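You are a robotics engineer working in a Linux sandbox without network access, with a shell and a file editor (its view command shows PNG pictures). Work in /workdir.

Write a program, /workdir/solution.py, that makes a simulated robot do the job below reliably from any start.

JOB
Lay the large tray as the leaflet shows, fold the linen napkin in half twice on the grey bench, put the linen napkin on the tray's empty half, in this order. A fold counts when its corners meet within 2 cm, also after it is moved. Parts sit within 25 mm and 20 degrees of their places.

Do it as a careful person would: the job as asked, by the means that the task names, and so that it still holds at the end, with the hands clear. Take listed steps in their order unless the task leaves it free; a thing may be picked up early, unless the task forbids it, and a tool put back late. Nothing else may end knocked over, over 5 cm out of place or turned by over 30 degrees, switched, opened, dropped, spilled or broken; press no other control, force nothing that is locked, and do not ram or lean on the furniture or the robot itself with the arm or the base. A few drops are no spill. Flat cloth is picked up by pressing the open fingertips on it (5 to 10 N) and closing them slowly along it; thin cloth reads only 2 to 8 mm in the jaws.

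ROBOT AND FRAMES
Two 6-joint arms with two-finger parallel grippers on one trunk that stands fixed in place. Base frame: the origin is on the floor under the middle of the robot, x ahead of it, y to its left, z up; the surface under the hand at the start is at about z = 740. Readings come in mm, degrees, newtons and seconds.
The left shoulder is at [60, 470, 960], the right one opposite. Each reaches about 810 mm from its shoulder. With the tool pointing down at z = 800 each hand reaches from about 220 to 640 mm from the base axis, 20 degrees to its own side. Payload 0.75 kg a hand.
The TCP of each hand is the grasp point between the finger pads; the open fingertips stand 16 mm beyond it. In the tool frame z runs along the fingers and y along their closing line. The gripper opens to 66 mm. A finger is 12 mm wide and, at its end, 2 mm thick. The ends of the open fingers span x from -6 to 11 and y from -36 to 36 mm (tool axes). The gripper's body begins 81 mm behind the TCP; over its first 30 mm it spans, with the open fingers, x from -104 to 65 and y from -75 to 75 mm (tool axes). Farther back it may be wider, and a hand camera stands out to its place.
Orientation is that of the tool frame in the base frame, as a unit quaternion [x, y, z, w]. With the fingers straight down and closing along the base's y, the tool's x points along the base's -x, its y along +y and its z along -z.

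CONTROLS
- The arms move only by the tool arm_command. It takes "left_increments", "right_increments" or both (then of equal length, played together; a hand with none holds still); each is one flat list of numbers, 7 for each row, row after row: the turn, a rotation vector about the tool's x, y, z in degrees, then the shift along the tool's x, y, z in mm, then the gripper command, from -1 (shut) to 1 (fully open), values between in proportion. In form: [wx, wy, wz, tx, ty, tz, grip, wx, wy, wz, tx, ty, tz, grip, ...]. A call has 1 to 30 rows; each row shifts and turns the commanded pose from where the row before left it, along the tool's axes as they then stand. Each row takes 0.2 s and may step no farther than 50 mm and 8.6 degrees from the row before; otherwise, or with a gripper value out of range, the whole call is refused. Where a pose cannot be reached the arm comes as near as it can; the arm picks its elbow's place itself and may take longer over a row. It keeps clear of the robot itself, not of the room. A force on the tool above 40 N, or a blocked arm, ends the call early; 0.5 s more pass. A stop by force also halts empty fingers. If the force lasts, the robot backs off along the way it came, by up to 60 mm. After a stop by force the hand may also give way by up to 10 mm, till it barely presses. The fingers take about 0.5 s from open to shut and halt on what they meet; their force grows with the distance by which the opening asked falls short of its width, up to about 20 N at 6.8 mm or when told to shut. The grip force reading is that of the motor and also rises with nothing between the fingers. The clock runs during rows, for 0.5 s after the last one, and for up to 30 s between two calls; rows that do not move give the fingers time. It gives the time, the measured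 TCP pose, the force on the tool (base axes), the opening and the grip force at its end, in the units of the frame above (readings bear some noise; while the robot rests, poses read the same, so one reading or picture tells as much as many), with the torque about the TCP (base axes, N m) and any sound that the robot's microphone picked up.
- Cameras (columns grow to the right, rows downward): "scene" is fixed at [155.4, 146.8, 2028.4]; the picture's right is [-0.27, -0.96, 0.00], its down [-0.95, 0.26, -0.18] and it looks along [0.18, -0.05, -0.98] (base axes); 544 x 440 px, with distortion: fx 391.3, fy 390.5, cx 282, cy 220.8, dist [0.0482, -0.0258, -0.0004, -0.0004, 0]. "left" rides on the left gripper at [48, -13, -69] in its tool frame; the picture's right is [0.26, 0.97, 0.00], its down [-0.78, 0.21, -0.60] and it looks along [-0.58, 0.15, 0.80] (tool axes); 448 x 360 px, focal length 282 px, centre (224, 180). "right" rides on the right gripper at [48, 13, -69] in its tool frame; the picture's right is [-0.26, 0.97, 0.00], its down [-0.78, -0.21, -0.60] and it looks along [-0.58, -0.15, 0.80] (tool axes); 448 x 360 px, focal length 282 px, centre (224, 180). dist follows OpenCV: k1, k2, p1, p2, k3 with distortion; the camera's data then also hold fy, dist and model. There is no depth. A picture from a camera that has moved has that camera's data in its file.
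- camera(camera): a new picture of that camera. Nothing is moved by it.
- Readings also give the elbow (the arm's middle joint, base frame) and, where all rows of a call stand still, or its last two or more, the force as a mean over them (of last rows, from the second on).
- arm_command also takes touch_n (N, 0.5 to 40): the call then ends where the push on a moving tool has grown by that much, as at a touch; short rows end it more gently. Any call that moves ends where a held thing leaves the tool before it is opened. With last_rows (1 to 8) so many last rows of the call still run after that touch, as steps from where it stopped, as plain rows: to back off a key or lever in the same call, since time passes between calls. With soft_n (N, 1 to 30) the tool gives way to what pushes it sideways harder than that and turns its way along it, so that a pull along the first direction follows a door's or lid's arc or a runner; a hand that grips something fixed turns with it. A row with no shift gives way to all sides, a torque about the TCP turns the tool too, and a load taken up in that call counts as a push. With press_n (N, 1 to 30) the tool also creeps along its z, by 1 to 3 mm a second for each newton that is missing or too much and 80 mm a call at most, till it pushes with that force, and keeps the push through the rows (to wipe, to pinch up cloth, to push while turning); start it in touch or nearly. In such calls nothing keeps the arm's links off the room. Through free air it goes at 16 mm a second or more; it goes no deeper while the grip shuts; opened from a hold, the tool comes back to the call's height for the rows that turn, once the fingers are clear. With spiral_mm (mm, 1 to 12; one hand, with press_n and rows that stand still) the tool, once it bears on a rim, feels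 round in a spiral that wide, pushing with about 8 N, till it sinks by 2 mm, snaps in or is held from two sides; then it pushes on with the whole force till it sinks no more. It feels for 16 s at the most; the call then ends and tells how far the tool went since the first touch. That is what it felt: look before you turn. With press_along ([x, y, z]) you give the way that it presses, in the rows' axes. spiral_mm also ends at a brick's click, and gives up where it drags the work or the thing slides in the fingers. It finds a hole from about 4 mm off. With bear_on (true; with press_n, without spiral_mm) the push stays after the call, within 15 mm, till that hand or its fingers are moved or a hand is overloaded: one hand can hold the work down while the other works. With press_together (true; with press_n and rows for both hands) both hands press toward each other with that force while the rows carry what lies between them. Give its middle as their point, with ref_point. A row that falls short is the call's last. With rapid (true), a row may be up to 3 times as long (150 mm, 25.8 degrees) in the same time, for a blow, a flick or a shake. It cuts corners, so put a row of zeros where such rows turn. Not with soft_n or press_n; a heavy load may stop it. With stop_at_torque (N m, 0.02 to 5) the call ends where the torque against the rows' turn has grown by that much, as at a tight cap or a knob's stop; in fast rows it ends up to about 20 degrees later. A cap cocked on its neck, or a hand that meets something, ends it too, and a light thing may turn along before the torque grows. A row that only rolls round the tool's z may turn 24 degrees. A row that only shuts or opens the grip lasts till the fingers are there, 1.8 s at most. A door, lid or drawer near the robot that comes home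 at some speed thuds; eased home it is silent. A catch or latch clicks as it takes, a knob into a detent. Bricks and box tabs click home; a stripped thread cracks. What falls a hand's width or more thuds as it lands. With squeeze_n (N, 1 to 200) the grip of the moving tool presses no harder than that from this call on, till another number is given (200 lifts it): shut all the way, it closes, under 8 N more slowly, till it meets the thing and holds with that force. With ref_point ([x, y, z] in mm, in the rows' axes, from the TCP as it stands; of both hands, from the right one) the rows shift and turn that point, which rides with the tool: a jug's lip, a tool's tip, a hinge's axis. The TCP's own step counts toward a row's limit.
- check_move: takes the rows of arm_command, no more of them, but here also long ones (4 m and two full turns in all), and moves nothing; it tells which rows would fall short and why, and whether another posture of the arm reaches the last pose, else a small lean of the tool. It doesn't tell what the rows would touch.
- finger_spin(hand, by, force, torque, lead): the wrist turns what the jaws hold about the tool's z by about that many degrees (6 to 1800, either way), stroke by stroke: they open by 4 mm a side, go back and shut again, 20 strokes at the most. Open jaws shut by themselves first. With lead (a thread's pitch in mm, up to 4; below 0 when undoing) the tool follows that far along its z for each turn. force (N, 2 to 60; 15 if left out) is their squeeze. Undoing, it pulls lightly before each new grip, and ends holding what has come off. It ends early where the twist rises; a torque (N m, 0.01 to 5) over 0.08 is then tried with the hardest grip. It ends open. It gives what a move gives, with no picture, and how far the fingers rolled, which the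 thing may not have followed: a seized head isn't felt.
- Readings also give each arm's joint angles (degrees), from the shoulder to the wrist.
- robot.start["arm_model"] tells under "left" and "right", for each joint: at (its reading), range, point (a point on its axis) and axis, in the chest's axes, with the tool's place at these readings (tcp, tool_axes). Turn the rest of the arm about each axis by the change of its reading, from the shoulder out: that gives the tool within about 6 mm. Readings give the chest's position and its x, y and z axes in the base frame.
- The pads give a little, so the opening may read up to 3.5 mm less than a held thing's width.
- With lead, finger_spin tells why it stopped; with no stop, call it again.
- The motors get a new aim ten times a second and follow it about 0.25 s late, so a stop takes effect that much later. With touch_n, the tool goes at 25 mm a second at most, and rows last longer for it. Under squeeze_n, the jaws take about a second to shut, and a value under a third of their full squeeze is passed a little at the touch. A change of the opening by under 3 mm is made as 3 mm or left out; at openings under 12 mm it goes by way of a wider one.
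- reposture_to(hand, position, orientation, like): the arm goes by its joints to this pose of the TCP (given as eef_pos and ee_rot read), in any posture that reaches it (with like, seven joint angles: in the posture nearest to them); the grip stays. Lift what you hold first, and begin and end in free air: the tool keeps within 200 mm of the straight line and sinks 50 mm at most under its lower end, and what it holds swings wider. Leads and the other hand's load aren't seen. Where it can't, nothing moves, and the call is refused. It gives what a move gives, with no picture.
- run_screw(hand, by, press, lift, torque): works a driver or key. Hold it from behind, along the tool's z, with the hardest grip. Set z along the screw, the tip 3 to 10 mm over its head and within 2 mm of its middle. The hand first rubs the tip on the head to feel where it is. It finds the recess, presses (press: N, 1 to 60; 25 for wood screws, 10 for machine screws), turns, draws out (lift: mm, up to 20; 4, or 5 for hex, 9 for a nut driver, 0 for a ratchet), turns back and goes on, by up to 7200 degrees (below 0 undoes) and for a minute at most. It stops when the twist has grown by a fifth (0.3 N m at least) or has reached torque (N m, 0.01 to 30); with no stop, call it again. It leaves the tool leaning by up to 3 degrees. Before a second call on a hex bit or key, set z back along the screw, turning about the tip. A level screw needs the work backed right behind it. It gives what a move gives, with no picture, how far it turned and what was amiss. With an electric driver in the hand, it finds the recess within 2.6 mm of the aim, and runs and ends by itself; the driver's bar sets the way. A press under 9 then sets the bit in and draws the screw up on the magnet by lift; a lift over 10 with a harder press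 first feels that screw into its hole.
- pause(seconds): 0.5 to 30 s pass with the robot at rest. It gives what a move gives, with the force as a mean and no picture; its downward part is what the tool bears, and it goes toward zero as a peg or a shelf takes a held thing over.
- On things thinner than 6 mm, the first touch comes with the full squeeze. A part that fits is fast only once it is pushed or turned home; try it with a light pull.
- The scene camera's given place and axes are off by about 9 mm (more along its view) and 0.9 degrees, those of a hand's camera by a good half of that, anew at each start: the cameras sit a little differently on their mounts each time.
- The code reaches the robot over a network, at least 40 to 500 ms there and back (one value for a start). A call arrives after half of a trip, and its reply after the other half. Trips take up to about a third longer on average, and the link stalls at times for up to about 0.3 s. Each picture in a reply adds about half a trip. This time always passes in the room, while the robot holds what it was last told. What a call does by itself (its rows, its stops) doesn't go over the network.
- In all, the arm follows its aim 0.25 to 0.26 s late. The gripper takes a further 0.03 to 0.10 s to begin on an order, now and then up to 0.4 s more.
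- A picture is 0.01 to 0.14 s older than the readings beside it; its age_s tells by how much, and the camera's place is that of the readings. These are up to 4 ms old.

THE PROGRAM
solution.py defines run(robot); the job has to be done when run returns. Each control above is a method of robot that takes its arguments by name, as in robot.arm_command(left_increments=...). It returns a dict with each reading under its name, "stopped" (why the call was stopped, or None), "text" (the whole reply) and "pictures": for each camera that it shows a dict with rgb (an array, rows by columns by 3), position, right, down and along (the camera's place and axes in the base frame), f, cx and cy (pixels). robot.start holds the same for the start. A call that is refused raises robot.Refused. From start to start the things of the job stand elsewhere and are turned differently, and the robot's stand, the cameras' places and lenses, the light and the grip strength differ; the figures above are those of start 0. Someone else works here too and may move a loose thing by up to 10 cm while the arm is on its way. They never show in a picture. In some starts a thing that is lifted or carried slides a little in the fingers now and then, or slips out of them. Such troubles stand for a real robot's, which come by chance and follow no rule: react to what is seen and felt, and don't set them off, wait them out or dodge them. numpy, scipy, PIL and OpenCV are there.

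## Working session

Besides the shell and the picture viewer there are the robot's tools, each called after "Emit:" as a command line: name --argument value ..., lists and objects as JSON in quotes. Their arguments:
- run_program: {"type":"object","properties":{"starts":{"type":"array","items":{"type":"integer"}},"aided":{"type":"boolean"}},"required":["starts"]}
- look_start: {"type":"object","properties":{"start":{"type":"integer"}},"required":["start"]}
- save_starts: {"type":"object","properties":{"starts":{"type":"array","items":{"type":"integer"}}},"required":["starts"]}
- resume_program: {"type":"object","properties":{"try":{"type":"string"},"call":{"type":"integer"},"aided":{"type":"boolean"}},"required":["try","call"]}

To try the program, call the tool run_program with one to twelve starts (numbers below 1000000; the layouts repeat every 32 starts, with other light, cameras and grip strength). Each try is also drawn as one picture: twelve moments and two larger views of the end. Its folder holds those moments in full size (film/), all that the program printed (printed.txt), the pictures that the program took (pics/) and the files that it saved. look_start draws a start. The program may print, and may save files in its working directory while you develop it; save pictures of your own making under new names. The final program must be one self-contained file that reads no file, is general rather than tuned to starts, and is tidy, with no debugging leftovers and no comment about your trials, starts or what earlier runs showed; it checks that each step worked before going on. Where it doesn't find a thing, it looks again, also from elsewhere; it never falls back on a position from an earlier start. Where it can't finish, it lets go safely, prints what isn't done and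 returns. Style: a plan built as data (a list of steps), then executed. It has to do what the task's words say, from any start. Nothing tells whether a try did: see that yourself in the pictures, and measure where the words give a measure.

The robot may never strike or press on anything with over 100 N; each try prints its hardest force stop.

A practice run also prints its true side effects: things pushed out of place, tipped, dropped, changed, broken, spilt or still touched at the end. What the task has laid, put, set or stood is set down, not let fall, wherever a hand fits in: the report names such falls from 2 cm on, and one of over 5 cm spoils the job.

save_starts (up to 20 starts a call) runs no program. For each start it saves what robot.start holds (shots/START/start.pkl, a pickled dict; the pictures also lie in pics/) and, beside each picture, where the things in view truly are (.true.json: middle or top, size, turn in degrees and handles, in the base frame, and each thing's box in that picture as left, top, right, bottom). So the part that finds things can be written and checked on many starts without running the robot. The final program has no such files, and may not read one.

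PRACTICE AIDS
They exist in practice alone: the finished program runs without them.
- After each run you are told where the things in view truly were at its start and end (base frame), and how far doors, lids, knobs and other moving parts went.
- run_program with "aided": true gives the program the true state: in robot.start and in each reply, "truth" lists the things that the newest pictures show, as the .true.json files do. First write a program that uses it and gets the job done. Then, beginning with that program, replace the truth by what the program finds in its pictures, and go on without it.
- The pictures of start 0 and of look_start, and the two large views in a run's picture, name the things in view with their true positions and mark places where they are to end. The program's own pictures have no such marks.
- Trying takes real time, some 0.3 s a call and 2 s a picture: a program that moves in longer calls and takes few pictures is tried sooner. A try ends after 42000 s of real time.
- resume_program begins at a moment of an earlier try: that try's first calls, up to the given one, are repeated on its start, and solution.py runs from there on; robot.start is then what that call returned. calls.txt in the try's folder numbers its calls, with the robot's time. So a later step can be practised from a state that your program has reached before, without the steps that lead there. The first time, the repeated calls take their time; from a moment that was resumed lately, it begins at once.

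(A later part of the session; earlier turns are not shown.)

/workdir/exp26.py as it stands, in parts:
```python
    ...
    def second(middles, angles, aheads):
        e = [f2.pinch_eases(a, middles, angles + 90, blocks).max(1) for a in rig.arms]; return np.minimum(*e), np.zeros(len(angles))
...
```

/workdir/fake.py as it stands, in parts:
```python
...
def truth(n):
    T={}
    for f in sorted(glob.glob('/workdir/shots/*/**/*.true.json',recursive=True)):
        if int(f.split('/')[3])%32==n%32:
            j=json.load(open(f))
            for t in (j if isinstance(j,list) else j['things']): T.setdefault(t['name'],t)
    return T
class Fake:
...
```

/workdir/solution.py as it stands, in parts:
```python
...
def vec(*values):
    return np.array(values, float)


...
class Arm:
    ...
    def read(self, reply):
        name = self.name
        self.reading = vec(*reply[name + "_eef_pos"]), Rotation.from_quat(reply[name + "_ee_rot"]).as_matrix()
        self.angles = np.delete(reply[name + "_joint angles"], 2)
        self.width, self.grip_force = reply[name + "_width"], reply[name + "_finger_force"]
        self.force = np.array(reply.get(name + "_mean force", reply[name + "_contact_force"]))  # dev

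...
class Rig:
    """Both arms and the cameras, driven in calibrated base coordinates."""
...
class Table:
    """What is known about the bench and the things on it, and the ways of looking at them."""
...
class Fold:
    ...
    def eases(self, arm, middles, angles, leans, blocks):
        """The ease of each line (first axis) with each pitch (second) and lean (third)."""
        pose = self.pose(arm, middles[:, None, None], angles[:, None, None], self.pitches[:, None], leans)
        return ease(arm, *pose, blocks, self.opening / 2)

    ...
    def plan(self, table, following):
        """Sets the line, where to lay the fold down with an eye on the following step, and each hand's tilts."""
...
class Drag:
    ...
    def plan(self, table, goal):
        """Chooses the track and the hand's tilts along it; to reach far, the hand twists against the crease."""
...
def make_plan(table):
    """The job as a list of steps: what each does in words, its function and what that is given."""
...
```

```bash
cd /workdir && cat > lay2.py <<'EOF'
from fake import truth
import numpy as np
for n in range(0,32):
    T=truth(n)
    if not T: continue
    g=lambda k:(np.round(T[k].get('centre',T[k].get('top'))[:2]).astype(int).tolist() if k in T else None)
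    print(n,'bench',g('grey bench'),T.get('grey bench',{}).get('size'),'tray',g('large wooden tray'),'nap',g('linen napkin'),'sau',g('green saucer'),'cup',g('green cup'),'sach',g('sugar sachet'),'leaf',g('leaflet'))
print(list(truth(18)))
EOF
python3 lay2.py; ls shots/18 shots/18/pics; cat src/a_base.py
```

```text
0 bench [560, -150] [1280.0, 720.0] tray [390, -415] nap [400, -50] sau [326, 265] cup [639, 252] sach [566, -303] leaf [737, -483]
1 bench [610, -150] [1280.0, 720.0] tray [440, -415] nap [450, -50] sau [337, 254] cup [594, 213] sach [635, -357] leaf [806, -377]
2 bench [610, -50] [1280.0, 720.0] tray [440, -315] nap [450, 50] sau [366, 304] cup [646, 289] sach [629, -267] leaf None
3 bench [560, 100] [1280.0, 720.0] tray [390, -165] nap [343, 234] sau [417, 437] cup [656, 191] sach [572, -59] leaf [756, -176]
4 bench [610, -200] [1280.0, 720.0] tray [440, -465] nap [481, -106] sau [359, 208] cup [550, 223] sach [649, -346] leaf None
5 bench [560, -100] [1280.0, 720.0] tray [390, -365] nap [400, 0] sau [366, 333] cup [634, 200] sach [580, -113] leaf [785, -352]
6 bench [610, -200] [1280.0, 720.0] tray [440, -465] nap [450, -100] sau [329, 146] cup [638, 179] sach [625, -276] leaf [821, -462]
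7 bench [610, -250] [1280.0, 720.0] tray [440, -515] nap [450, -150] sau [338, 184] cup [524, 92] sach [629, -354] leaf [781, -471]
8 bench [610, -150] [1280.0, 720.0] tray [440, -415] nap [450, -50] sau [335, 175] cup [521, 274] sach [624, -261] leaf [813, -317]
9 bench [610, -50] [1280.0, 720.0] tray None nap [442, 42] sau [356, 323] cup [665, 180] sach [629, -222] leaf None
10 bench [560, -150] [1280.0, 720.0] tray [390, -415] nap [381, -53] sau [368, 233] cup [552, 271] sach [582, -230] leaf [732, -438]
11 bench [560, -100] [1280.0, 720.0] tray [390, -365] nap [386, 16] sau [400, 396] cup [582, 274] sach [566, -218] leaf [733, -239]
12 bench [610, -200] [1280.0, 720.0] tray [440, -465] nap [489, -82] sau [342, 178] cup [560, 204] sach [632, -337] leaf [818, -313]
13 bench [610, -200] [1280.0, 720.0] tray [440, -465] nap [466, -80] sau [348, 207] cup [559, 192] sach [652, -294] leaf [811, -412]
14 bench [560, -150] [1280.0, 720.0] tray [390, -415] nap [375, -53] sau [417, 218] cup [601, 197] sach [579, -360] leaf [796, -331]
15 bench [610, -50] [1280.0, 720.0] tray None nap [450, 50] sau [418, 281] cup [701, 187] sach [621, -116] leaf None
16 bench [560, -50] [1280.0, 720.0] tray None nap [400, 50] sau [395, 283] cup [560, 353] sach [574, -117] leaf None
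17 bench [610, -100] [1280.0, 720.0] tray None nap [432, -13] sau [387, 304] cup [610, 305] sach [619, -268] leaf None
18 bench [660, -50] [1280.0, 720.0] tray None nap [531, 58] sau [442, 325] cup [641, 392] sach [687, -157] leaf None
19 bench [610, -150] [1280.0, 720.0] tray [440, -415] nap [419, -49] sau [356, 232] cup [553, 218] sach [640, -296] leaf None
20 bench [610, -150] [1280.0, 720.0] tray [440, -415] nap [450, -50] sau [433, 304] cup [638, 225] sach [619, -240] leaf None
21 bench [660, -100] [1280.0, 720.0] tray [490, -365] nap [497, -9] sau [400, 292] cup [619, 289] sach [678, -173] leaf None
22 bench [560, -150] [1280.0, 720.0] tray [390, -415] nap [374, -39] sau [376, 236] cup [605, 141] sach [582, -224] leaf [757, -448]
23 bench [560, -100] [1280.0, 720.0] tray [390, -365] nap [426, 23] sau [341, 288] cup [693, 246] sach [593, -271] leaf None
24 bench [560, 0] [1280.0, 720.0] tray None nap [400, 100] sau [365, 395] cup [672, 205] sach [567, -121] leaf None
25 bench [610, -100] [1280.0, 720.0] tray None nap [491, 11] sau [378, 326] cup [580, 347] sach [618, -240] leaf None
['green saucer', 'green cup', 'sugar sachet', 'linen napkin', 'grey bench', "tray's empty half", 'brass finial', 'dark post']
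shots/18:
pics
start.pkl

shots/18/pics:
000_left.json
000_left.png
000_left.true.json
000_right.json
000_right.png
000_right.true.json
000_scene.json
000_scene.png
000_scene.true.json
"""Lays the coffee tray as the leaflet shows, folds the napkin in half twice and puts it on the tray's empty half.

Lengths are in mm, angles in degrees. A pose is a pair (position, axes) in the base frame, whose axes are the columns
of a rotation matrix. The job itself is the list of steps in make_plan, at the end of this file.
"""

import copy

import cv2
import numpy as np
from scipy import ndimage
from scipy.optimize import least_squares
from scipy.spatial.distance import pdist
from scipy.spatial.transform import Rotation

X, Y, Z = np.eye(3)
BENCH_Z = 740.0
NAPKIN_SIDE = 280.0
TIP = 16.0  # from the grasp point to the fingertips
FRICTION = np.array([0.15, 0.9, 0.42, 0.15, 0.2, 0.12])  # degrees by which each joint trails its aim
STIFFNESS = np.array([2.5, 3.4, 4.8, 2.0, 3.0, 2.0])  # N m for each degree
ENOUGH = 9.0  # the ease beyond which a pose gets no better


class Trouble(Exception):
    """A step cannot go on as planned."""


# Geometry

def vec(*values):
    return np.array(values, float)


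def unit(v):
    return v / np.linalg.norm(v, axis=-1, keepdims=True)


def spin(axis, degrees):
    """Rotation matrices about a unit axis; both may be arrays."""
    cross = np.cross(np.eye(3), axis[..., None, :])
    angle = np.radians(degrees)[..., None, None]
    return np.eye(3) + np.sin(angle) * cross + (1 - np.cos(angle)) * (cross @ cross)


def turn(rotation_vector):
    return Rotation.from_rotvec(np.radians(rotation_vector)).as_matrix()


def turn_of(matrix):
    return np.degrees(Rotation.from_matrix(matrix).as_rotvec())


def heading(v):
    return np.degrees(np.arctan2(v[..., 1], v[..., 0]))


def polar(degrees):
    a = np.radians(degrees)
    return np.stack([np.cos(a), np.sin(a), np.zeros_like(a)], -1)


def wrap(degrees, period=360.0):
    return (degrees + period / 2) % period - period / 2


def at_height(point, z):
    return point * (X + Y) + Z * z


def gap(a, b):
    """Distance as seen from above."""
    return np.linalg.norm((a - b)[..., :2], axis=-1)


def tool(yaw, pitch=0.0, roll=0.0):
    """Fingers down, swung by pitch toward the heading yaw, then rolled about themselves."""
    return spin(Z, yaw) @ spin(Y, 180 - pitch) @ spin(Z, roll)


def combos(*ranges):
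    """Every combination of the values, as one flat array for each range."""
    return [v.ravel() for v in np.meshgrid(*[np.array(r, float) for r in ranges], indexing="ij")]


def row_count(start, end, step, swing):
    shift, angle = np.linalg.norm(end[0] - start[0]), np.linalg.norm(turn_of(start[1].T @ end[1]))
    return int(np.ceil(max(shift / step, angle / swing, 1)))


def between(start, end, count):
    """Evenly spaced poses after the start, up to the end."""
    whole = turn_of(start[1].T @ end[1])
    return [(start[0] + (end[0] - start[0]) * t, start[1] @ turn(whole * t)) for t in np.arange(1, count + 1) / count]


class View:
    """A picture together with its camera's lens and place."""

    def __init__(self, picture):
        self.rgb = np.asarray(picture["rgb"], np.float32)
        self.origin = np.array(picture["position"], float)
        u, _, vt = np.linalg.svd(np.column_stack([picture["right"], picture["down"], picture["along"]]))
        self.axes = u @ vt
        self.lens = np.array([[picture["f"], 0, picture["cx"] - 0.5],
                              [0, picture.get("fy", picture["f"]), picture["cy"] - 0.5], [0, 0, 1.0]])
        self.distortion = np.array(picture.get("dist", np.zeros(5)), float)
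        self.colours = colours(self.rgb)

    def placed(self, origin, axes):
        view = copy.copy(self)
        view.origin, view.axes = origin, axes
        return view

    def shifted(self, change):
        return self.placed(self.origin + change[:3], turn(change[3:6]) @ self.axes)

    def project(self, points):
        q = (points - self.origin) @ self.axes
        depth = np.maximum(q[..., 2], 1.0)
        x, y = q[..., 0] / depth, q[..., 1] / depth
        k1, k2, p1, p2, k3 = self.distortion
        r = np.minimum(x * x + y * y, 1.5)
        scale = 1 + r * (k1 + r * (k2 + r * k3))
        u = x * scale + 2 * p1 * x * y + p2 * (r + 2 * x * x)
        v = y * scale + 2 * p2 * x * y + p1 * (r + 2 * y * y)
        return np.stack([u, v], -1) * self.lens.diagonal()[:2] + self.lens[:2, 2]

    def rays(self, pixels):
        pixels = np.asarray(pixels, float)
        flat = cv2.undistortPoints(pixels.reshape(-1, 1, 2), self.lens, self.distortion).reshape(pixels.shape)
        return np.concatenate([flat, np.ones(pixels.shape[:-1] + (1,))], -1) @ self.axes.T

    def onto(self, pixels, z):
        rays = self.rays(pixels)
        return self.origin + rays * ((z - self.origin[2]) / rays[..., 2:])


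def sample(image, pixels):
    """The image's values at the pixels; NaN outside of it."""
    flat = np.clip(pixels, -9999, 9999).astype(np.float32).reshape(-1, 1, 2)
    values = [cv2.remap(image.astype(np.float32), part, None, cv2.INTER_LINEAR, borderValue=(np.nan,) * 3)
              for part in np.array_split(flat, len(flat) // 30000 + 1)]
    return np.concatenate(values).reshape(pixels.shape[:-1] + image.shape[2:])


class Block:
    """An upright box with rounded corners that the hands keep away from."""

    def __init__(self, centre, yaw, size, top, radius=0.0, hollow=False):
        self.centre, self.axes, self.top, self.radius = centre, spin(Z, yaw), top, radius
        self.half, self.hollow = np.array(size) / 2 - radius, hollow

    def beside(self, points):
        """Distance as seen from above; below 0 inside."""
        dx, dy = points[..., 0] - self.centre[0], points[..., 1] - self.centre[1]
        u, v = (np.abs(dx * self.axes[0, k] + dy * self.axes[1, k]) - self.half[k] for k in (0, 1))
        return np.sqrt(np.maximum(u, 0) ** 2 + np.maximum(v, 0) ** 2) + np.minimum(np.maximum(u, v), 0) - self.radius

    def distance(self, points):
        return np.maximum(self.beside(points), points[..., 2] - self.top)


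PLATFORM = Block(vec(-115, 0, 0), 0, (600, 1300), 842)


def hull(position, axes, opening=66.0):
    """Points on the outside of a hand: both fingers first, then the body, the camera and the wrist."""
    fingers = [(x * (1 + back / 50), side * (opening / 2 + 3 + min(back / 2, 40)), TIP - back)
               for back in (0, 20, 45, 70) for x in (-6, 11) for side in (-1, 1)]
    rail = [(x, y, z) for x in (-30, 30) for y in (-75, -40, 0, 40, 75) for z in (-81, -115)]
    cameras = [(x, y, z) for x, front in ((65, -62), (-65, -81), (-104, -81))
               for y in (-30, 0, 30) for z in (front, -140)]
    wrist = [(x, y, -200) for x in (-45, 45) for y in (-45, 45)]
    return position[..., None, :] + np.array(fingers + rail + cameras + wrist) @ np.swapaxes(axes, -1, -2)


def clearance(position, axes, blocks, opening=66.0):
    """How near a hand at these poses comes to the blocks; the fingers may reach the bench and into hollow blocks."""
    points = hull(position, axes, opening)
    middle, lowest = points.mean(-2), points[..., 2].min(-1)
    gaps = np.array(points[..., 16:, 2].min(-1) - BENCH_Z)
    for block in (PLATFORM, *blocks):
        near = (block.beside(middle) < 200) & (lowest < block.top + 40)
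        gaps[near] = np.minimum(gaps[near], block.distance(points[near][:, 16 * block.hollow:]).min(-1))
    return gaps


def ease(arm, position, axes, blocks, opening=66.0):
    """How comfortably poses are reached, in degrees of slack or halves of millimetres of spare room."""
    return np.minimum(arm.slack(position, axes), clearance(position, axes, blocks, opening) / 2)


# The robot

class Arm:
    """One arm: its kinematics, its calibration, what it was told and what it reads."""

    def __init__(self, name, start):
        self.name = name
        self.side = 1.0 if name == "left" else -1.0
        model = start["arm_model"][name]
        points = np.array(model["point"])
        self.shoulder = points[1] + start["chest position"]
        upper = points[3] - points[1]
        self.upper = np.linalg.norm(upper)
        self.forearm = np.linalg.norm(points[5] - points[3])
        self.hand = np.linalg.norm(model["tcp"] - points[5])
        self.bend = np.degrees(np.arctan2(upper @ np.cross(model["axis"][1], Z), upper[2])) - model["at"][1]
        self.limits = np.delete(model["range"], 2, axis=0)
        self.errors, self.lean, self.push = np.zeros(12), np.zeros(6), 0.0
        self.read(start)
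        self.aim, self.grip = self.reading, 1.0
        camera = View(start["pictures"][name])
        self.mount = self.reading[1].T @ (camera.origin - self.reading[0]), self.reading[1].T @ camera.axes

    def read(self, reply):
        name = self.name
        self.reading = vec(*reply[name + "_eef_pos"]), Rotation.from_quat(reply[name + "_ee_rot"]).as_matrix()
        self.angles = np.delete(reply[name + "_joint angles"], 2)
        self.width, self.grip_force = reply[name + "_width"], reply[name + "_finger_force"]
        self.force = np.array(reply.get(name + "_mean force", reply[name + "_contact_force"]))  # dev

    def pose_at(self, q):
        """The tool's position and axes at these joint angles."""
        q = np.moveaxis(q, -1, 0)
        swing = spin(Z, -self.side * q[0])
        upper, forearm = swing @ spin(Y, q[1] + self.bend), swing @ spin(Y, q[1] + q[2])
        axes = forearm @ spin(Z, -self.side * q[3]) @ spin(Y, q[4]) @ spin(Z, -self.side * q[5])
        wrist = self.shoulder + upper[..., 2] * self.upper + forearm[..., 2] * self.forearm
        return wrist + axes[..., 2] * self.hand, axes

    def joints(self, position, axes):
        """Joint angles for tool poses; too far away, those of the arm stretched out toward them."""
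        wrist = position - self.hand * axes[..., 2] - self.shoulder
        span, swing = np.linalg.norm(wrist, axis=-1), heading(wrist)
        lean = np.degrees(np.arccos(wrist[..., 2] / span))

        def corner(near, far):
            return np.degrees(np.arccos(np.clip((near ** 2 + span ** 2 - far ** 2) / (2 * near * span), -1, 1)))
        up, fore = lean - corner(self.upper, self.forearm), lean + corner(self.forearm, self.upper)
        m = np.swapaxes(spin(Z, swing) @ spin(Y, fore), -1, -2) @ axes
        pitch = np.degrees(np.arccos(np.clip(m[..., 2, 2], -1, 1)))
        roll = heading(m[..., 2, :] * vec(-1, 1, 0))
        return np.stack([-self.side * swing, up - self.bend, fore - up + self.bend,
                         -self.side * heading(m[..., 2]), pitch, -self.side * roll], -1)

    def slack(self, position, axes):
        """Degrees left to the nearest joint limit or singular posture at these poses; below 0 out of reach."""
        q = self.joints(position, axes) - self.errors[:6]
        singular = np.stack([(q[..., 2] - self.bend - 12) / 2, q[..., 4] - 8, 120 - abs(q[..., 3])], -1)
        return np.concatenate([q - self.limits[:, 0], self.limits[:, 1] - q, singular], -1).min(-1)

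    def corrected(self, pose, q, offsets):
        """The pose to which the joint offsets move a pose that is read at the angles q."""
        p0, axes0 = self.pose_at(q)
        p1, axes1 = self.pose_at(q + offsets)
        return pose[0] + p1 - p0, axes1 @ axes0.T @ pose[1]

    @property
    def pose(self):
        """Where the tool really is."""
        return self.corrected(self.reading, self.angles, self.errors[:6])

    def aim_for(self, q):
        """The aim that brings the joints to rest at the readings q, against their friction, pushing down as set."""
        levers = (self.pose_at(q)[0] - self.pose_at(q + np.eye(6))[0])[:, 2] / np.radians(1000)
        return self.pose_at(q + self.lean * FRICTION + self.push * levers / STIFFNESS)

    def aims_along(self, poses):
        """The present aim, then those that take the tool through the poses."""
        aims, before = [self.aim], self.joints(*self.reading)
        for pose in poses:
            q = self.joints(*pose) - self.errors[:6]
            self.lean = np.clip(self.lean + wrap(q - before) / 0.15, -1, 1)
            aims.append(self.aim_for(q))
            before = q
        return aims

    def settle(self):
        """Reckons the present aim from where the arm has come to rest."""
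        self.aim = self.aim_for(self.joints(*self.reading))

    def mounted(self, view, errors):
        """The view of the hand's camera in the tool frame."""
        return view.placed(self.mount[0] + errors[6:9], turn(errors[9:12]) @ self.mount[1])

    def calibrated(self, view, q, errors):
        """The view of the hand's camera, put where it really was."""
        axes = view.axes @ self.mount[1].T
        position, axes = self.corrected((view.origin - axes @ self.mount[0], axes), q, errors[:6])
        view = self.mounted(view, errors)
        return view.placed(position + axes @ view.origin, axes @ view.axes)


class Rig:
    """Both arms and the cameras, driven in calibrated base coordinates."""

    def __init__(self, robot):
        self.robot = robot
        self.left, self.right = Arm("left", robot.start), Arm("right", robot.start)
        self.arms = self.left, self.right
        self.scene_error = np.zeros(6)
        self.reply = robot.start  # dev

    def other(self, arm):
        return self.left if arm is self.right else self.right

    def send(self, rows, **options):
        """Plays rows of (position, axes, grip) as the arms' aims; returns why it stopped, if it did."""
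        for first in range(0, len(next(iter(rows.values()))), 30):
            increments = {}
            for arm, poses in rows.items():
                numbers = []
                for position, axes, grip in poses[first:first + 30]:
                    numbers += [*turn_of(arm.aim[1].T @ axes), *(arm.aim[1].T @ (position - arm.aim[0])), grip]
                    arm.aim, arm.grip = (position, axes), grip
                increments[arm.name + "_increments"] = [round(float(n), 5) for n in numbers]
            reply = self.robot.arm_command(**increments, **options)
            self.reply = reply  # dev
            for arm in self.arms:
                arm.read(reply)
            stopped = reply["stopped"] or next((key for key in reply if "out of reach" in key), None)
            if stopped:
                for arm in rows:
                    arm.aim = arm.reading
                return stopped
        return None

    def follow(self, paths, step=30.0, swing=6.0, rest=1, touching=False, **options):
        """Moves the arms together through their lists of (position, axes), at most step mm and swing degrees a row."""
        poses = {arm: [arm.pose] for arm in paths}
        for k in range(len(next(iter(paths.values())))):
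            legs = {arm: (poses[arm][-1], path[k]) for arm, path in paths.items()}
            count = max(row_count(*leg, step, swing) for leg in legs.values())
            for arm, leg in legs.items():
                poses[arm] += between(*leg, count)
        aims = {arm: arm.aims_along(poses[arm][1:]) for arm in paths}
        rows = {arm: [] for arm in paths}
        for k in range(1, len(next(iter(aims.values())))):
            count = max(row_count(aims[arm][k - 1], aims[arm][k], 48, 8.3) for arm in paths)
            for arm in paths:
                rows[arm] += [(*pose, arm.grip) for pose in between(aims[arm][k - 1], aims[arm][k], count)]
        stopped = self.send({arm: rows[arm] + rows[arm][-1:] * rest for arm in paths}, **options)
        if rest and not touching:
            for arm in paths:
                arm.settle()
        return stopped

    def move(self, arm, position, axes=None, **options):
        return self.follow({arm: [(position, arm.pose[1] if axes is None else axes)]}, **options)

    def travel(self, goals, blocks=(), rest=1):
        """Swings the hands through free air to these poses, arching over what is in the way."""
        t = np.linspace(0, 1, 13)[1:, None]
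        arches = np.sqrt(4 * t * (1 - t)) * vec(0, -1, 0, 0, 0, 0) * vec(0, 6, 12, 20, 30)[:, None, None]
        paths = {}
        for arm, goal in goals.items():
            start, end = arm.joints(*arm.pose), arm.joints(*goal)
            positions, axes = arm.pose_at(start + (end - start) * t + arches)
            room = np.minimum(clearance(positions, axes, blocks), positions[..., 2] - BENCH_Z - TIP)[:, :-1].min(1)
            best = np.argmax(np.minimum(room, 35) - np.arange(len(room)))
            paths[arm] = list(zip(positions[best], axes[best]))
        return self.follow(paths, step=45.0, swing=8.0, rest=rest)

    def jaws(self, arms, *widths, rest=2, **options):
        """Takes the fingers through these openings in mm, one a row."""
        grips = [np.clip(width / 33.0 - 1, -1, 1) for width in (*widths, *widths[-1:] * rest)]
        return self.send({arm: [(*arm.aim, grip) for grip in grips] for arm in arms}, **options)

    def picture(self, name):
        return View(self.robot.camera(camera=name)["pictures"][name])

    def look(self, arm=None):
        """A new calibrated view from a hand's camera, or from the scene camera."""
        if arm is None:
            return self.picture("scene").shifted(self.scene_error)
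        return arm.calibrated(self.picture(arm.name), arm.angles, arm.errors)
```

```bash
cd /workdir && cat > t74.py <<'EOF'
from fake import *
G={'__name__':'sol'}; exec(compile(open('solution.py').read(),'solution.py','exec'),G)
f=Fake(18,G); globals().update({k:v for k,v in G.items() if k[0]!='_' and k not in('R',)})
t=Table(Rig(f)); plan=make_plan(t); first,second=plan[5][2:]; drag=plan[6][3]
print('pinch ease F1 (no blocks): rows x, cols y')
ys=np.arange(-200,281,40); print('    ',ys)
for x in range(340,601,20):
    m=np.array([[x,y,740.] for y in ys]); first.half=124
    e=[first.eases(a,m,np.full(len(m),90.),vec(0),[]).max((1,2)) for a in t.rig.arms]
    print(x,np.minimum(*e).round().astype(int))
print('pinch ease F2 (line along x?): rows x, cols y')
for ang in (90,):
  for x in range(340,621,20):
    m=np.array([[x,y,740.] for y in ys]); second.half=46
    e=[second.eases(a,m,np.full(len(m),float(ang)),vec(0),[]).max((1,2)) for a in t.rig.arms]
    print(x,np.minimum(*e).round().astype(int))
EOF
python3 t74.py; cat runs/066*/../066*/21/printed.txt 2>/dev/null | head; ls runs | tail -15
```

```text
pinch ease F1 (no blocks): rows x, cols y
     [-200 -160 -120  -80  -40    0   40   80  120  160  200  240  280]
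340 [18 22 26 29 31 34 31 29 26 22 18 13  8]
360 [16 21 24 28 31 32 31 28 24 21 16 11  5]
380 [15 19 23 27 30 32 30 27 23 19 15  9  3]
400 [13 18 21 25 28 31 28 25 21 18 13  8  0]
420 [11 15 20 23 27 30 27 23 20 15 11  5 -5]
440 [ 8 13 18 21 24 27 24 21 18 13  8  2 -9]
460 [ 5 11 15 19 23 26 23 19 15 11  5 -3 -9]
480 [ 2  8 13 17 21 24 21 17 13  8  2 -9 -9]
500 [-3  5 10 14 18 21 18 14 10  5 -3 -9 -9]
520 [-9  0  7 11 15 18 15 11  7  0 -9 -9 -9]
540 [-9 -6  2  8 12 15 12  8  2 -6 -9 -9 -9]
560 [-9 -9 -3  3  8 12  8  3 -3 -9 -9 -9 -9]
580 [-9 -9 -9 -2  3  7  3 -2 -9 -9 -9 -9 -9]
600 [-9 -9 -9 -9 -3  2 -3 -9 -9 -9 -9 -9 -9]
pinch ease F2 (line along x?): rows x, cols y
340 [  8  13  15  15  15  15  15  15  15  13   8   0 -12]
360 [  6  11  15  15  15  15  15  15  15  11   6  -4 -12]
380 [  4  10  15  15  15  15  15  15  15  10   4 -10 -12]
400 [  0   8  13  15  15  15  15  15  13   8   0 -12 -12]
420 [ -4   5  11  15  15  15  15  15  11   5  -4 -12 -12]
440 [-12   2   8  14  15  15  15  14   8   2 -12 -12 -12]
460 [-12  -2   6  11  15  15  15  11   6  -2 -12 -12 -12]
480 [-12 -10   2   8  13  15  13   8   2 -10 -12 -12 -12]
500 [-12 -12  -3   5  10  15  10   5  -3 -12 -12 -12 -12]
520 [-12 -12 -13   1   7  11   7   1 -12 -12 -12 -12 -12]
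540 [-12 -12 -12  -5   3   8   3  -5 -12 -12 -12 -12 -12]
560 [-12 -12 -12 -12  -3   3  -3 -12 -12 -12 -12 -12 -12]
580 [-12 -12 -12 -12 -13  -2 -13 -12 -12 -12 -12 -12 -12]
600 [-12 -12 -12 -12 -12 -13 -12 -12 -12 -12 -12 -12 -12]
620 [-12 -12 -12 -12 -13 -12 -13 -12 -12 -12 -12 -12 -12]
064_start428
064_start429
064_start430
064_start431
065_start427
066_start16
066_start17
066_start18
066_start19
066_start20
066_start21
066_start22
066_start23
066_start24
066_start25
```

```bash
cd /workdir && cat src/c_things.py src/e_dishes.py
```

```text
# The things: how they look, what room they take and where they can be held

def in_frame(poses, centre, yaw):
    """Takes poses from the own frame of a thing at this place into the base frame."""
    frame = spin(Z, yaw)
    return centre + (frame @ poses[0][..., None])[..., 0], frame @ poses[1]


def stages(*poses):
    """Joins the hover, near, hold and lifted poses of some holds, which are given by their fingertips."""
    tips, axes = (np.stack(np.broadcast_arrays(*part), 1) for part in zip(*poses))
    return tips - axes[..., 2] * TIP, axes


class Thing:
    """Something on the bench: the middle of its foot and its heading, once it has been seen.

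    A thing is searched for in steps of step mm and at the headings yaws. One that is carried also names the jaws'
    opening to take it, their parting to let go, their squeeze, the widths that they read with it, the radius that it
    needs on its way (girth) and how near to its place it has to sit (tolerance).
    """

    centre, yaw = None, 0.0
    rounding, hollow = 0.0, False  # its corners' radius, and whether fingers may reach into it
    symmetry, free_turn = 180, 0  # the turn after which it looks the same, and the turn that does not matter
    least, slop = 0.4, 2.5  # the score at which it counts as seen, and how far its edges may be off
    distance, pitches = 280, (0, -15, 15)  # from where a hand looks at it
    last_look = 0  # the stage of a hold from which the hand sees it for the last time
    dock, touch = 0, 24  # how far from the front it comes to its place, and the force that ends its way down
    pace = 22  # how far it is carried in each row

    def looks(self):
        return [self.edges()]

    def find(self, view, around, reach):
        """Score, foot and heading of what looks most like the thing within reach of a point."""
        places, yaws = grid(around, reach, self.step, around[2]), np.array(self.yaws, float)
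        fits = [fit(view, edges, places, yaws, self.step, self.slop) for edges in self.looks()]
        return max(fits, key=lambda found: found[0])

    def see(self, view, around, reach, level):
        """Takes the thing's place from a view, if it shows clearly there; level gives the height that it stands on."""
        score, centre, yaw = self.find(view, at_height(around, level(around)), reach)
        note("see", self.name, score, centre, yaw)  # dev
        if score < self.least:
            return False
        if level(centre) != centre[2]:
            _, centre, yaw = self.find(view, at_height(centre, level(centre)), 2 * self.step)
        self.centre = centre
        if len(self.yaws) > 1:
            self.yaw += wrap(yaw - self.yaw, self.symmetry)
        return True

    def still_there(self, view):
        score, centre, _ = self.find(view, self.centre, 115)
        note("hover", self.name, score, centre - self.centre if score else None)  # dev
        return score > 0.08 and gap(centre, self.centre) < 9

    def sits(self, goal, yaw, leeway):
        askew = abs(wrap(self.yaw - yaw, self.symmetry))
        note("bring", self.name, self.centre, self.yaw, "goal", goal, "off", gap(self.centre, goal), askew)  # dev
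        return gap(self.centre, goal) < self.tolerance + leeway and askew <= max(11 + leeway, self.free_turn)

    def blocks(self):
        return [Block(self.centre, self.yaw, self.size, self.centre[2] + self.height, self.rounding, self.hollow)]


class Leaflet(Thing):
    name, size, height, step, yaws, least = "leaflet", (195, 420), 265, 16, range(-24, 25, 4), 0.36
    distance, pitches, slop = 520, (25, 10, 35), 14

    def edges(self):
        """A white sheet that leans back and shows six pictures of the tray."""
        face, foot = spin(Y, -63.0), -X * self.size[0] / 2

        def patch(up, left, height, width, count):
            return sides(foot + (rectangle(height, width) + vec(up, left, 0)) @ face.T, count, face[:, 2])
        pictures = [patch(up, left, 56, 112, 2) for up in (62, 185) for left in (-135, 0, 135)]
        return [(*patch(148, 0, 297, 420, 8), "light", 1), (*map(np.concatenate, zip(*pictures)), "wood", 3)]

    def blocks(self):
        return [Block(self.centre + polar(self.yaw) * 17 * k, self.yaw, (195 - 34 * k, 420), BENCH_Z + 67 * (k + 1))
                for k in range(4)]


class Tray(Thing):
    name, size, height, rounding, hollow, floor = "tray", (266, 381), 16, 70, True, 8
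    step, yaws, distance = 14, range(-90, 90, 6), 400

    def edges(self):
        quarter = vec((132, 35, 15), (128, 110, 15), (120, 137, 15), (95, 158, 15), (80, 178, 15), (55, 188, 15))
        half = np.r_[quarter, quarter[::-1] * vec(-1, 1, 1)]
        return [(*sides(np.r_[half, half * vec(-1, -1, 1)], 2), "wood", 1)]

    def spot(self, right, back):
        """A point on the tray's floor, given from its middle."""
        return self.centre + spin(Z, self.yaw) @ vec(back, -right, self.floor)


class Saucer(Thing):
    name, size, height, rounding, well = "saucer", (153, 153), 21, 76, 7
    step, yaws, symmetry, free_turn, least, distance = 10, [0], 30, 180, 0.35, 300
    opening, parting, squeeze, widths, tolerance, girth = 30, 24, 200, (1, 16), 11, 76
    pace = 7  # slowly, since its far edge would plough into the napkin if it sagged in the fingers

    def edges(self):
        return [(*circle(74, 20), "green", 1)]

    def holds(self, laid=False):
        """One finger slides in under the rim; once lifted, the hand swings down so that the saucer hangs level."""
        around, roll, pitch = combos(range(0, 360, 15), (-90, 90), (50, 42))
        out, axes = polar(around), tool(around + 180, pitch, roll)
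        tips = out * 64 + Z * 5.2 + tool(around + 180, pitch + 90)[..., 2] * self.opening / 2
        return stages((tips + out * 50 + Z * 55, axes), (tips + out * 17 + Z * (11 if laid else 3), axes), (tips, axes),
                      (tips + Z * 42, tool(around + 180, 64, roll))), (pitch - 50) / 4


class Cup(Thing):
    name, size, height, rounding = "cup", (104, 104), 63, 52
    step, yaws, symmetry, least, pitches, last_look, hints = 6, [0], 360, 0.38, (-12, 18, 0), 1, 0
    opening, parting, squeeze, widths, tolerance, girth, touch = 36, 24, 200, (1, 12), 9, 56, 8

    def looks(self):
        """The white rim stands out from a dark ground; over white cloth it does so only from the shaded inside."""
        rim = [(*circle(50, 62.5), "line", 4), (*circle(52, 61), "light", 1), (*circle(52, 61), "green", -1)]
        return rim, [*rim, (*circle(47.5, 62), "light", -3)]

    def see(self, view, *where):
        """The cup counts as seen only with its handle, whose heading is the cup's; unclear views of that add up."""
        if not super().see(view, *where):
            return False
        yaws, bow = np.arange(0, 360.0, 2), np.radians(np.arange(-90, 91, 15))
        ring = np.c_[68 + 13 * np.cos(bow), 0 * bow, 37 + 14 * np.sin(bow)]
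        points = [self.centre + ring @ np.swapaxes(spin(Z, yaws + aside), 1, 2) for aside in (0, -16, 16)]
        scores = sum(contrast(view, "glaze", points[0], beside).mean(1) for beside in points[1:]) / 2
        scores = ndimage.gaussian_filter1d(scores, 1.5, mode="wrap") + self.hints
        yaw = wrap(yaws[scores.argmax()])
        clear = scores.max() > scores[np.abs(wrap(yaws - yaw)) > 20].max() + 0.2
        note("handle", scores.max(), yaw, clear)  # dev
        self.yaw, self.hints = (yaw, 0) if clear else (self.yaw, scores)
        return clear

    def blocks(self):
        handle = Block(self.centre + polar(self.yaw) * 65, self.yaw, (40, 14), self.centre[2] + 56, 7)
        return [*super().blocks(), handle]

    def holds(self, laid=False):
        """The wall is pinched just under the rim, away from the handle."""
        around, roll, skew = combos(range(45, 316, 15), (-90, 90), (-66, -52, -36, -18, 0, 18, 36, 52, 66))
        axes, steep = (tool(around + 180, 13, roll) @ spin(Y, angle) for angle in (skew, np.clip(skew, -36, 36)))
        tips = polar(around) * 47.5 + Z * 55 + axes[..., 2] * TIP
        return stages((tips - steep[..., 2] * 75, axes), (tips - steep[..., 2] * 32, axes), (tips, axes),
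                      (tips + Z * (68 if laid else 46), axes)), -np.abs(skew) / 18


class Holder(Thing):
    name, size, height = "sugar holder", (40, 64), 24


class Sachet(Thing):
    """Its heading runs through its face while it stands in the holder, and along its length once it lies."""

    name, standing = "sugar sachet", True
    step, yaws, least, distance, pitches = 6, range(-90, 90, 12), 0.45, 260, (5, 20, -10)
    opening, parting, squeeze, widths, tolerance, girth, dock = 66, 58, 5, (42, 54), 13, 44, 35

    def __init__(self, holder):
        self.holder = holder

    size = property(lambda self: (6, 50) if self.standing else (72, 50))
    height = property(lambda self: 77 if self.standing else 5)
    hollow = property(lambda self: not self.standing)

    def edges(self):
        if not self.standing:
            return [(*sides(rectangle(*self.size, 3), 8), "maroon", 1)]
        points, outs = sides(vec((0, -25, 24), (0, 25, 24), (0, 25, 77), (0, -25, 77)), 8, X)
        return [(points[12:28], outs[12:28], "maroon", 2), (*sides(rectangle(*self.holder.size, 8), 5), "green", 1)]

    def see(self, view, around, reach, level):
        """It is looked for as it was last known, standing or lying, and then the other way."""
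        for _ in range(2):
            if super().see(view, around, reach, level):
                if self.standing:
                    self.holder.centre, self.holder.yaw = self.centre, self.yaw
                return True
            self.standing = not self.standing
        return False

    def holds(self, laid=False):
        """It is held by its side edges near one end, so that it can swing flat between the fingertips."""
        end, roll, pitch, skew, lean = combos((0, 180), (0, 180), range(5, 56, 10), (0, -10, 10, -20, 20), (25, 35))
        if self.standing and not laid:
            axes = spin(X, skew) @ tool(end, pitch, roll)
            tips, lift = Z * (63 - np.abs(skew[:, None]) * 0.4) + axes[..., 2] * 6, 42
        else:
            axes = tool(end, -lean, roll)
            tips, lift = polar(end) * 20 + Z * 4.5, 50
        fingers = axes[..., 2]
        liking = -np.abs(pitch + lean - 70) / 20 - np.abs(skew) / 5
        return stages(*((tips + shift, axes) for shift in (-fingers * 75, -fingers * 30, 0, Z * lift))), liking


class Napkin(Thing):
    """Its own y points to an open edge; once it is folded twice, its own x points to the second crease."""

    name, size, height, folds, slides = "napkin", (NAPKIN_SIDE, NAPKIN_SIDE), 8, 0, 0
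    step, least, slop, distance, pitches = 12, 0.5, 7, 400, (-15, 0, -15)
    sizes = [size], [(NAPKIN_SIDE, 122), (NAPKIN_SIDE, 100)], [(124, 124), (102, 124), (124, 102), (102, 102)]

    symmetry = property(lambda self: 180 if self.folds == 1 else 90)
    yaws = property(lambda self: self.yaw + np.arange(-self.symmetry / 2, self.symmetry / 2, 5))

    def edges(self):
        return [(*sides(rectangle(*self.size, 1), 12), "cloth", 1)]

    def outline(self, centre, yaw):
        """The corners of the napkin's ideal shape at a place."""
        return centre + rectangle(*self.size, 0.5 + self.folds) @ spin(Z, yaw).T

    @staticmethod
    def brightness(view):
        return np.exp(view.colours["cloth"] / 4)

    def see(self, view, *where):
        """It is looked for in narrower sizes too, since the creases take up more or less of the cloth."""
        for self.size in self.sizes[self.folds]:
            if super().see(view, *where) and self.measure(view):
                return True
        return False

    def measure(self, view):
        """Finds the corners that it really has, its rim where that lies flat and the middles of two opposite sides."""
        corners = ideal = self.outline(self.centre, self.yaw)
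        scale = view.lens[0, 0] / self.distance
        for reach in (14, 7, 4):
            points, outs = sides(corners, 20)
            trace = Trace(view, self.brightness(view), points, np.cross(Z, outs), reach * scale)
            rim = view.onto(trace.pixels, ideal[0, 2])

            def moved(x):
                return ideal + np.c_[x.reshape(4, 2), np.zeros(4)]

            def misfit(x):
                points, outs = sides(moved(x), 20)
                return np.r_[((points - rim) * outs).sum(1)[trace.good], x / 30, (pdist(moved(x)) - pdist(ideal)) / 12]
            corners = moved(least_squares(misfit, (corners - ideal)[:, :2].ravel(), loss="soft_l1").x)
        to_creases = ((corners[3] - rim) @ polar(self.yaw + vec(-90, 0)).T)[:, :self.folds]
        flat = trace.good & (to_creases > 42).all(1)
        self.corners, self.rim, self.tangents = corners, rim[flat], np.cross(Z, outs)[flat]
        if self.folds == 2:
            self.centre, self.yaw = at_height(corners.mean(0), self.centre[2]), heading(corners[3] - corners[1]) + 45
        self.waist = np.median(np.where(trace.good[:, None], rim, points).reshape(4, 20, 3)[::2, 7:13], axis=1)
        note("corners", corners[:, :2].round(1).tolist(), trace.good.reshape(4, -1).sum(1))  # dev
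        return trace.good.reshape(4, -1).sum(1).min() > 4 and flat.sum() > 9

    def as_seen(self, view, point):
        """Where a hand that has this view finds a point of the napkin; None if the napkin no longer lies there."""
        play = 20, 20, 3, 0.05, 0.05, 0.5
        shifted, trace = register(view, self.brightness(view), self.rim, self.tangents, 10, play)
        seen = at_height(view.origin + view.axes @ shifted.axes.T @ (point - shifted.origin), point[2])
        note("as seen", seen - point, int(trace.good.sum()), len(self.rim))  # dev
        return seen if trace.good.sum() > 9 and gap(seen, point) < 7 else None

    def tips(self, view):
        """The two layers' corners that lie farthest apart, or None; the outline shows some, the stripes the top one."""
        corner, outward = self.corners[1], polar(self.yaw + 135)
        points = grid(corner, 76, 0.5, corner[2] - 1).reshape(305, 305, 3)
        hidden = np.isnan(view.colours["light"])[..., None]
        rgb = sample(np.where(hidden, np.nan, cv2.GaussianBlur(view.rgb, (0, 0), 0.6)), view.project(points))
        white, red = rgb.min(2), np.log((rgb[..., 0] + 4) / (rgb[..., 1] + 4))
        beside, shown, away = self.blocks()[0].beside(points), np.isfinite(white), gap(points, corner)
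        inside, outside = shown & (beside < -8) & (away < 75), shown & (beside > 12) & (away < 54)
        if min(inside.sum(), outside.sum()) < 500 or shown[away < 34].mean() < 0.8:
            return None
        bright = white > (np.median(white[inside]) + np.percentile(white[outside], 75)) / 2
        cloth = ndimage.binary_fill_holes(closed(largest(bright & (away < 72)), 7))
        if away[cloth].min() > 20:
            self.corners[1] = points[cloth][away[cloth].argmin()] + Z
            return self.tips(view)
        share = ndimage.gaussian_filter(np.where(shown, cloth, np.nan), 6, truncate=2)
        tips, ahead = points[cloth & (share < 0.425) & (away < 36)], np.where(cloth, points @ outward, -np.inf)
        on_free_edge = cloth & (share < 0.46) & (away < 60) & ((points - corner) @ polar(self.yaw) < 12)
        strays = points[on_free_edge & (ahead == ndimage.maximum_filter(ahead, 19))]
        inside &= ndimage.binary_erosion(closed(bright, 15), iterations=12, border_value=1)
        if not inside.any():
            return None
        parts = ndimage.label(inside & (red > np.percentile(red[inside], (50, 98)).mean()))[0]
        stripes = points[(parts > 0) & (np.bincount(parts.ravel())[parts] > 200)]
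        if not len(tips) or not len(stripes):
            return None
        top = stripes[np.argmax(stripes @ outward)] + outward * 30.5
        tips = np.r_[tips[tips @ outward > np.max(tips @ outward) - 13], strays, [top]]
        self.dbg = points[cloth & ~ndimage.binary_erosion(cloth)]  # dev
        return tips[list(np.unravel_index(gap(tips[:, None], tips).argmax(), (len(tips),) * 2))]


# Laying the tray

def lower(rig, arm, pose, touch):
    """Takes a held thing down to the pose, or as far as it goes; a single stop may be just the joints' friction."""
    stalls = 0
    while stalls < 2:
        before = arm.pose[0]
        if not rig.follow({arm: [pose]}, step=6, swing=2.5, rest=2, touch_n=touch):
            break
        stalls = stalls + 1 if np.linalg.norm(arm.pose[0] - pose[0]) > np.linalg.norm(before - pose[0]) - 3 else 0
        note("touch", arm.pose[0] - pose[0], arm.force, stalls, rig.reply["stopped"])  # dev


def hold_eases(arm, thing, holds, centre, yaws, blocks):
    """The ease of each hold (second axis) on a thing at this centre with each heading (first axis)."""
    return ease(arm, *in_frame(holds, centre, yaws[:, None, None]), blocks, thing.parting).min(-1)


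class Transfer:
    """One hand's way of taking a thing to a place."""

    def __init__(self, arm, thing, goal, yaws, blocks):
        self.arm, self.thing, self.goal, self.start = arm, thing, goal, (thing.centre, thing.yaw)
        (taken, liking), (laid, _) = thing.holds(), thing.holds(laid=True)
        taking = hold_eases(arm, thing, taken, thing.centre, vec(thing.yaw), blocks)
        putting = hold_eases(arm, thing, laid, goal, yaws, blocks)
        ends, turns = np.minimum(taking, putting), wrap(yaws - thing.yaw)
        merit = (np.minimum(taking, ENOUGH) + np.minimum(putting, ENOUGH)) / 2 + liking - np.abs(turns)[:, None] / 120
        promising = np.argsort(-merit - np.minimum(ends, 5), axis=None)[:24]
        pick, detour, bulge = combos(promising, (0, 1), range(-150, 151, 50))
        yaw, hold = np.unravel_index(pick.astype(int), merit.shape)
        turns = turns[yaw] - 360 * detour * np.sign(turns[yaw])
        t = np.linspace(0, 1, 13)[:, None, None]
        across = np.cross(Z, polar(heading(goal - thing.centre)))
        centres = thing.centre + (goal - X * thing.dock - thing.centre) * t + across * bulge[:, None] * 4 * t * (1 - t)
        lifted, lowered = [[part[hold, 3] for part in poses] for poses in (taken, laid)]
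        swing = turn_of(np.swapaxes(lifted[1], 1, 2) @ lowered[1])
        carried = lifted[0] + (lowered[0] - lifted[0]) * t, lifted[1] @ np.array([turn(swing * share) for share in t])
        way = in_frame(carried, centres, thing.yaw + turns * t[..., 0])
        passed = [block for block in blocks
                  if block.top > BENCH_Z + 20 and block.beside(np.array([thing.centre, goal])).min() > 0]
        room = [(block.beside(centres[1:-1]).min(0) - thing.girth + 4) / 2 for block in passed]
        passing = np.min([ease(arm, *way, blocks, thing.parting).min(0), *room], axis=0)
        smooth = np.abs(np.diff(arm.joints(*way), axis=0)).max((0, 2)) < 45
        eases = np.where(smooth, np.minimum(ends[yaw, hold], passing), -99)
        rating = np.minimum(eases, 6) + np.minimum(passing, 12) / 2 + merit[yaw, hold] - detour - np.abs(bulge) / 100
        best = rating.argmax()
        note("passing", passing[best], ends[yaw, hold][best], bulge[best], detour[best])  # dev
        self.ease, self.yaw = eases[best], yaws[yaw[best]]
        self.taking = list(zip(*in_frame([part[hold[best]] for part in taken], *self.start)))
        self.way = list(zip(*[part[:, best] for part in way]))
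        self.putting = list(zip(*in_frame([part[hold[best]] for part in laid], goal, self.yaw)))

    def approach(self, table, sure):
        """Brings the hand up to the thing for a last look, and draws back if the thing has left its place."""
        rig, arm, thing = table.rig, self.arm, self.thing
        table.send(arm, self.taking[0], thing.opening)
        rig.follow({arm: self.taking[:thing.last_look + 1]}, step=20, rest=2)
        TAG[0] = "hover " + thing.name  # dev
        there = thing.still_there(rig.look(arm)) or sure
        if not there:
            rig.follow({arm: self.taking[:1]}, step=20)
        return there

    def run(self, rig):
        """Goes on from the approach; whatever happens, it ends with an empty hand above the bench."""
        arm, thing = self.arm, self.thing
        (hover, near, hold, lifted), (clear, away, laid, _) = self.taking, self.putting
        stopped = (rig.follow({arm: [near]}, step=20) or rig.follow({arm: [hold]}, step=7)
                   or np.linalg.norm(arm.pose[0] - hold[0]) > 11)
        note("arrived", thing.name, arm.pose[0] - hold[0])  # dev
        if not stopped:
            rig.jaws([arm], 0, rest=4, squeeze_n=thing.squeeze)
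        snap(rig, "shut", arm.name); show(rig, "shut", arm)  # dev
        if stopped or not thing.widths[0] < arm.width < thing.widths[1]:
            return self.let_go(rig, near, hover)
        thing.standing = False
        stopped = (rig.follow({arm: [lifted]}, step=9, swing=3, rest=0)
                   or rig.follow({arm: self.way[1:]}, step=thing.pace, swing=5))
        snap(rig, "over", arm.name); show(rig, "over", arm)  # dev
        if stopped:
            position, axes = arm.pose
            thing.centre = at_height(position, BENCH_Z)
            if arm.width > thing.widths[0] and arm.grip_force > 2:
                lower(rig, arm, (at_height(position, hold[0][2]), axes), thing.touch)
            return self.let_go(rig, (arm.pose[0] - axes[:, 2] * 25, axes), (position - axes[:, 2] * 50 + Z * 30, axes))
        lower(rig, arm, laid, thing.touch)
        snap(rig, "down", arm.name); show(rig, "down", arm)  # dev
        thing.centre, thing.yaw = self.goal, self.yaw
        return self.let_go(rig, away, clear)

    def let_go(self, rig, *poses):
        rig.jaws([self.arm], self.thing.parting, squeeze_n=200)
        rig.follow({self.arm: poses[:1]}, step=8, rest=0)
        rig.follow({self.arm: poses[1:]}, step=20, rest=0)


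def plan_transfer(table, thing, goal, yaw, direct):
    """The transfer that takes a thing to its goal or, if no hand does that well, to where the other takes over."""
    rig, blocks = table.rig, table.blocks(thing)
    yaws = yaw + np.arange(0, 360, thing.symmetry)
    giver, taker = (min(rig.arms, key=lambda arm: gap(arm.shoulder, point)) for point in (thing.centre, goal))
    best = Transfer(taker, thing, goal, yaws, blocks)
    rating = best.ease + 4.5 * (direct or giver is taker)
    holds, turns = thing.holds(laid=True)[0], thing.yaw + np.arange(0, 360, 30)
    at_goal = np.minimum(hold_eases(taker, thing, holds, goal, yaws, blocks).max(0) + 3, ENOUGH)
    for spot in table.free_spots(thing):
        if rating > 5:
            break
        onward = np.minimum(hold_eases(taker, thing, holds, spot, turns, blocks), at_goal).max(1)
        if onward.max() > rating:
            first = Transfer(giver, thing, spot, turns[onward > onward.max() - 1], blocks)
            if min(first.ease, onward.max()) > rating:
                best, rating = first, min(first.ease, onward.max())
    if best.ease < 0:
        raise Trouble(f"no hand can take the {thing.name} from where it is")
    return best


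def first_amiss(table, parts, leeway):
    """The first of the parts, given as (thing, its place), that is not seen to sit at its place, and that place."""
    *earlier, (latest, _) = parts
    table.locate(latest)
    view = table.locate(table.tray) if table.level(latest, latest.centre) > BENCH_Z else None
    for thing, place in earlier:
        if view and not thing.still_there(view):
            table.locate(thing)
    for thing, place in parts:
        if not thing.sits(*place(table), leeway if thing is latest else max(leeway, 6)):
            return thing, *place(table)
    return None


def lay(table, *parts):
    """Sets the last of the parts at its place, and corrects it and the earlier ones till all are seen to sit right."""
    rig, cup, doubted, relayed = table.rig, table.cup, None, {table.sachet}
    for attempt in range(12):
        amiss = first_amiss(table, parts, np.clip(attempt - 3, 0, 6))
        if not amiss:
            return
        thing, goal, yaw = amiss
        if thing is table.saucer and gap(cup.centre, thing.centre) < 110:
            aside = max(table.tray.spot(-85, 0), *table.free_spots(cup), key=lambda spot: gap(spot, thing.centre) > 145)
            thing, goal, yaw = cup, aside, cup.yaw
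        transfer = plan_transfer(table, thing, goal, yaw, thing in relayed)
        note("plan", thing.name, transfer.arm.name, transfer.goal, transfer.yaw, "ease", transfer.ease, "tool", transfer.taking[2][1][:, 2].round(2).tolist(), transfer.putting[2][1][:, 2].round(2).tolist())  # dev
        if transfer.approach(table, doubted is not None and gap(doubted, thing.centre) < 4):
            transfer.run(rig)
            doubted = None
            relayed |= set() if transfer.goal is goal else {thing}
        else:
            doubted = thing.centre
        if thing is not parts[-1][0]:
            table.locate(thing)
    raise Trouble(f"the {thing.name} does not sit at its place")
```

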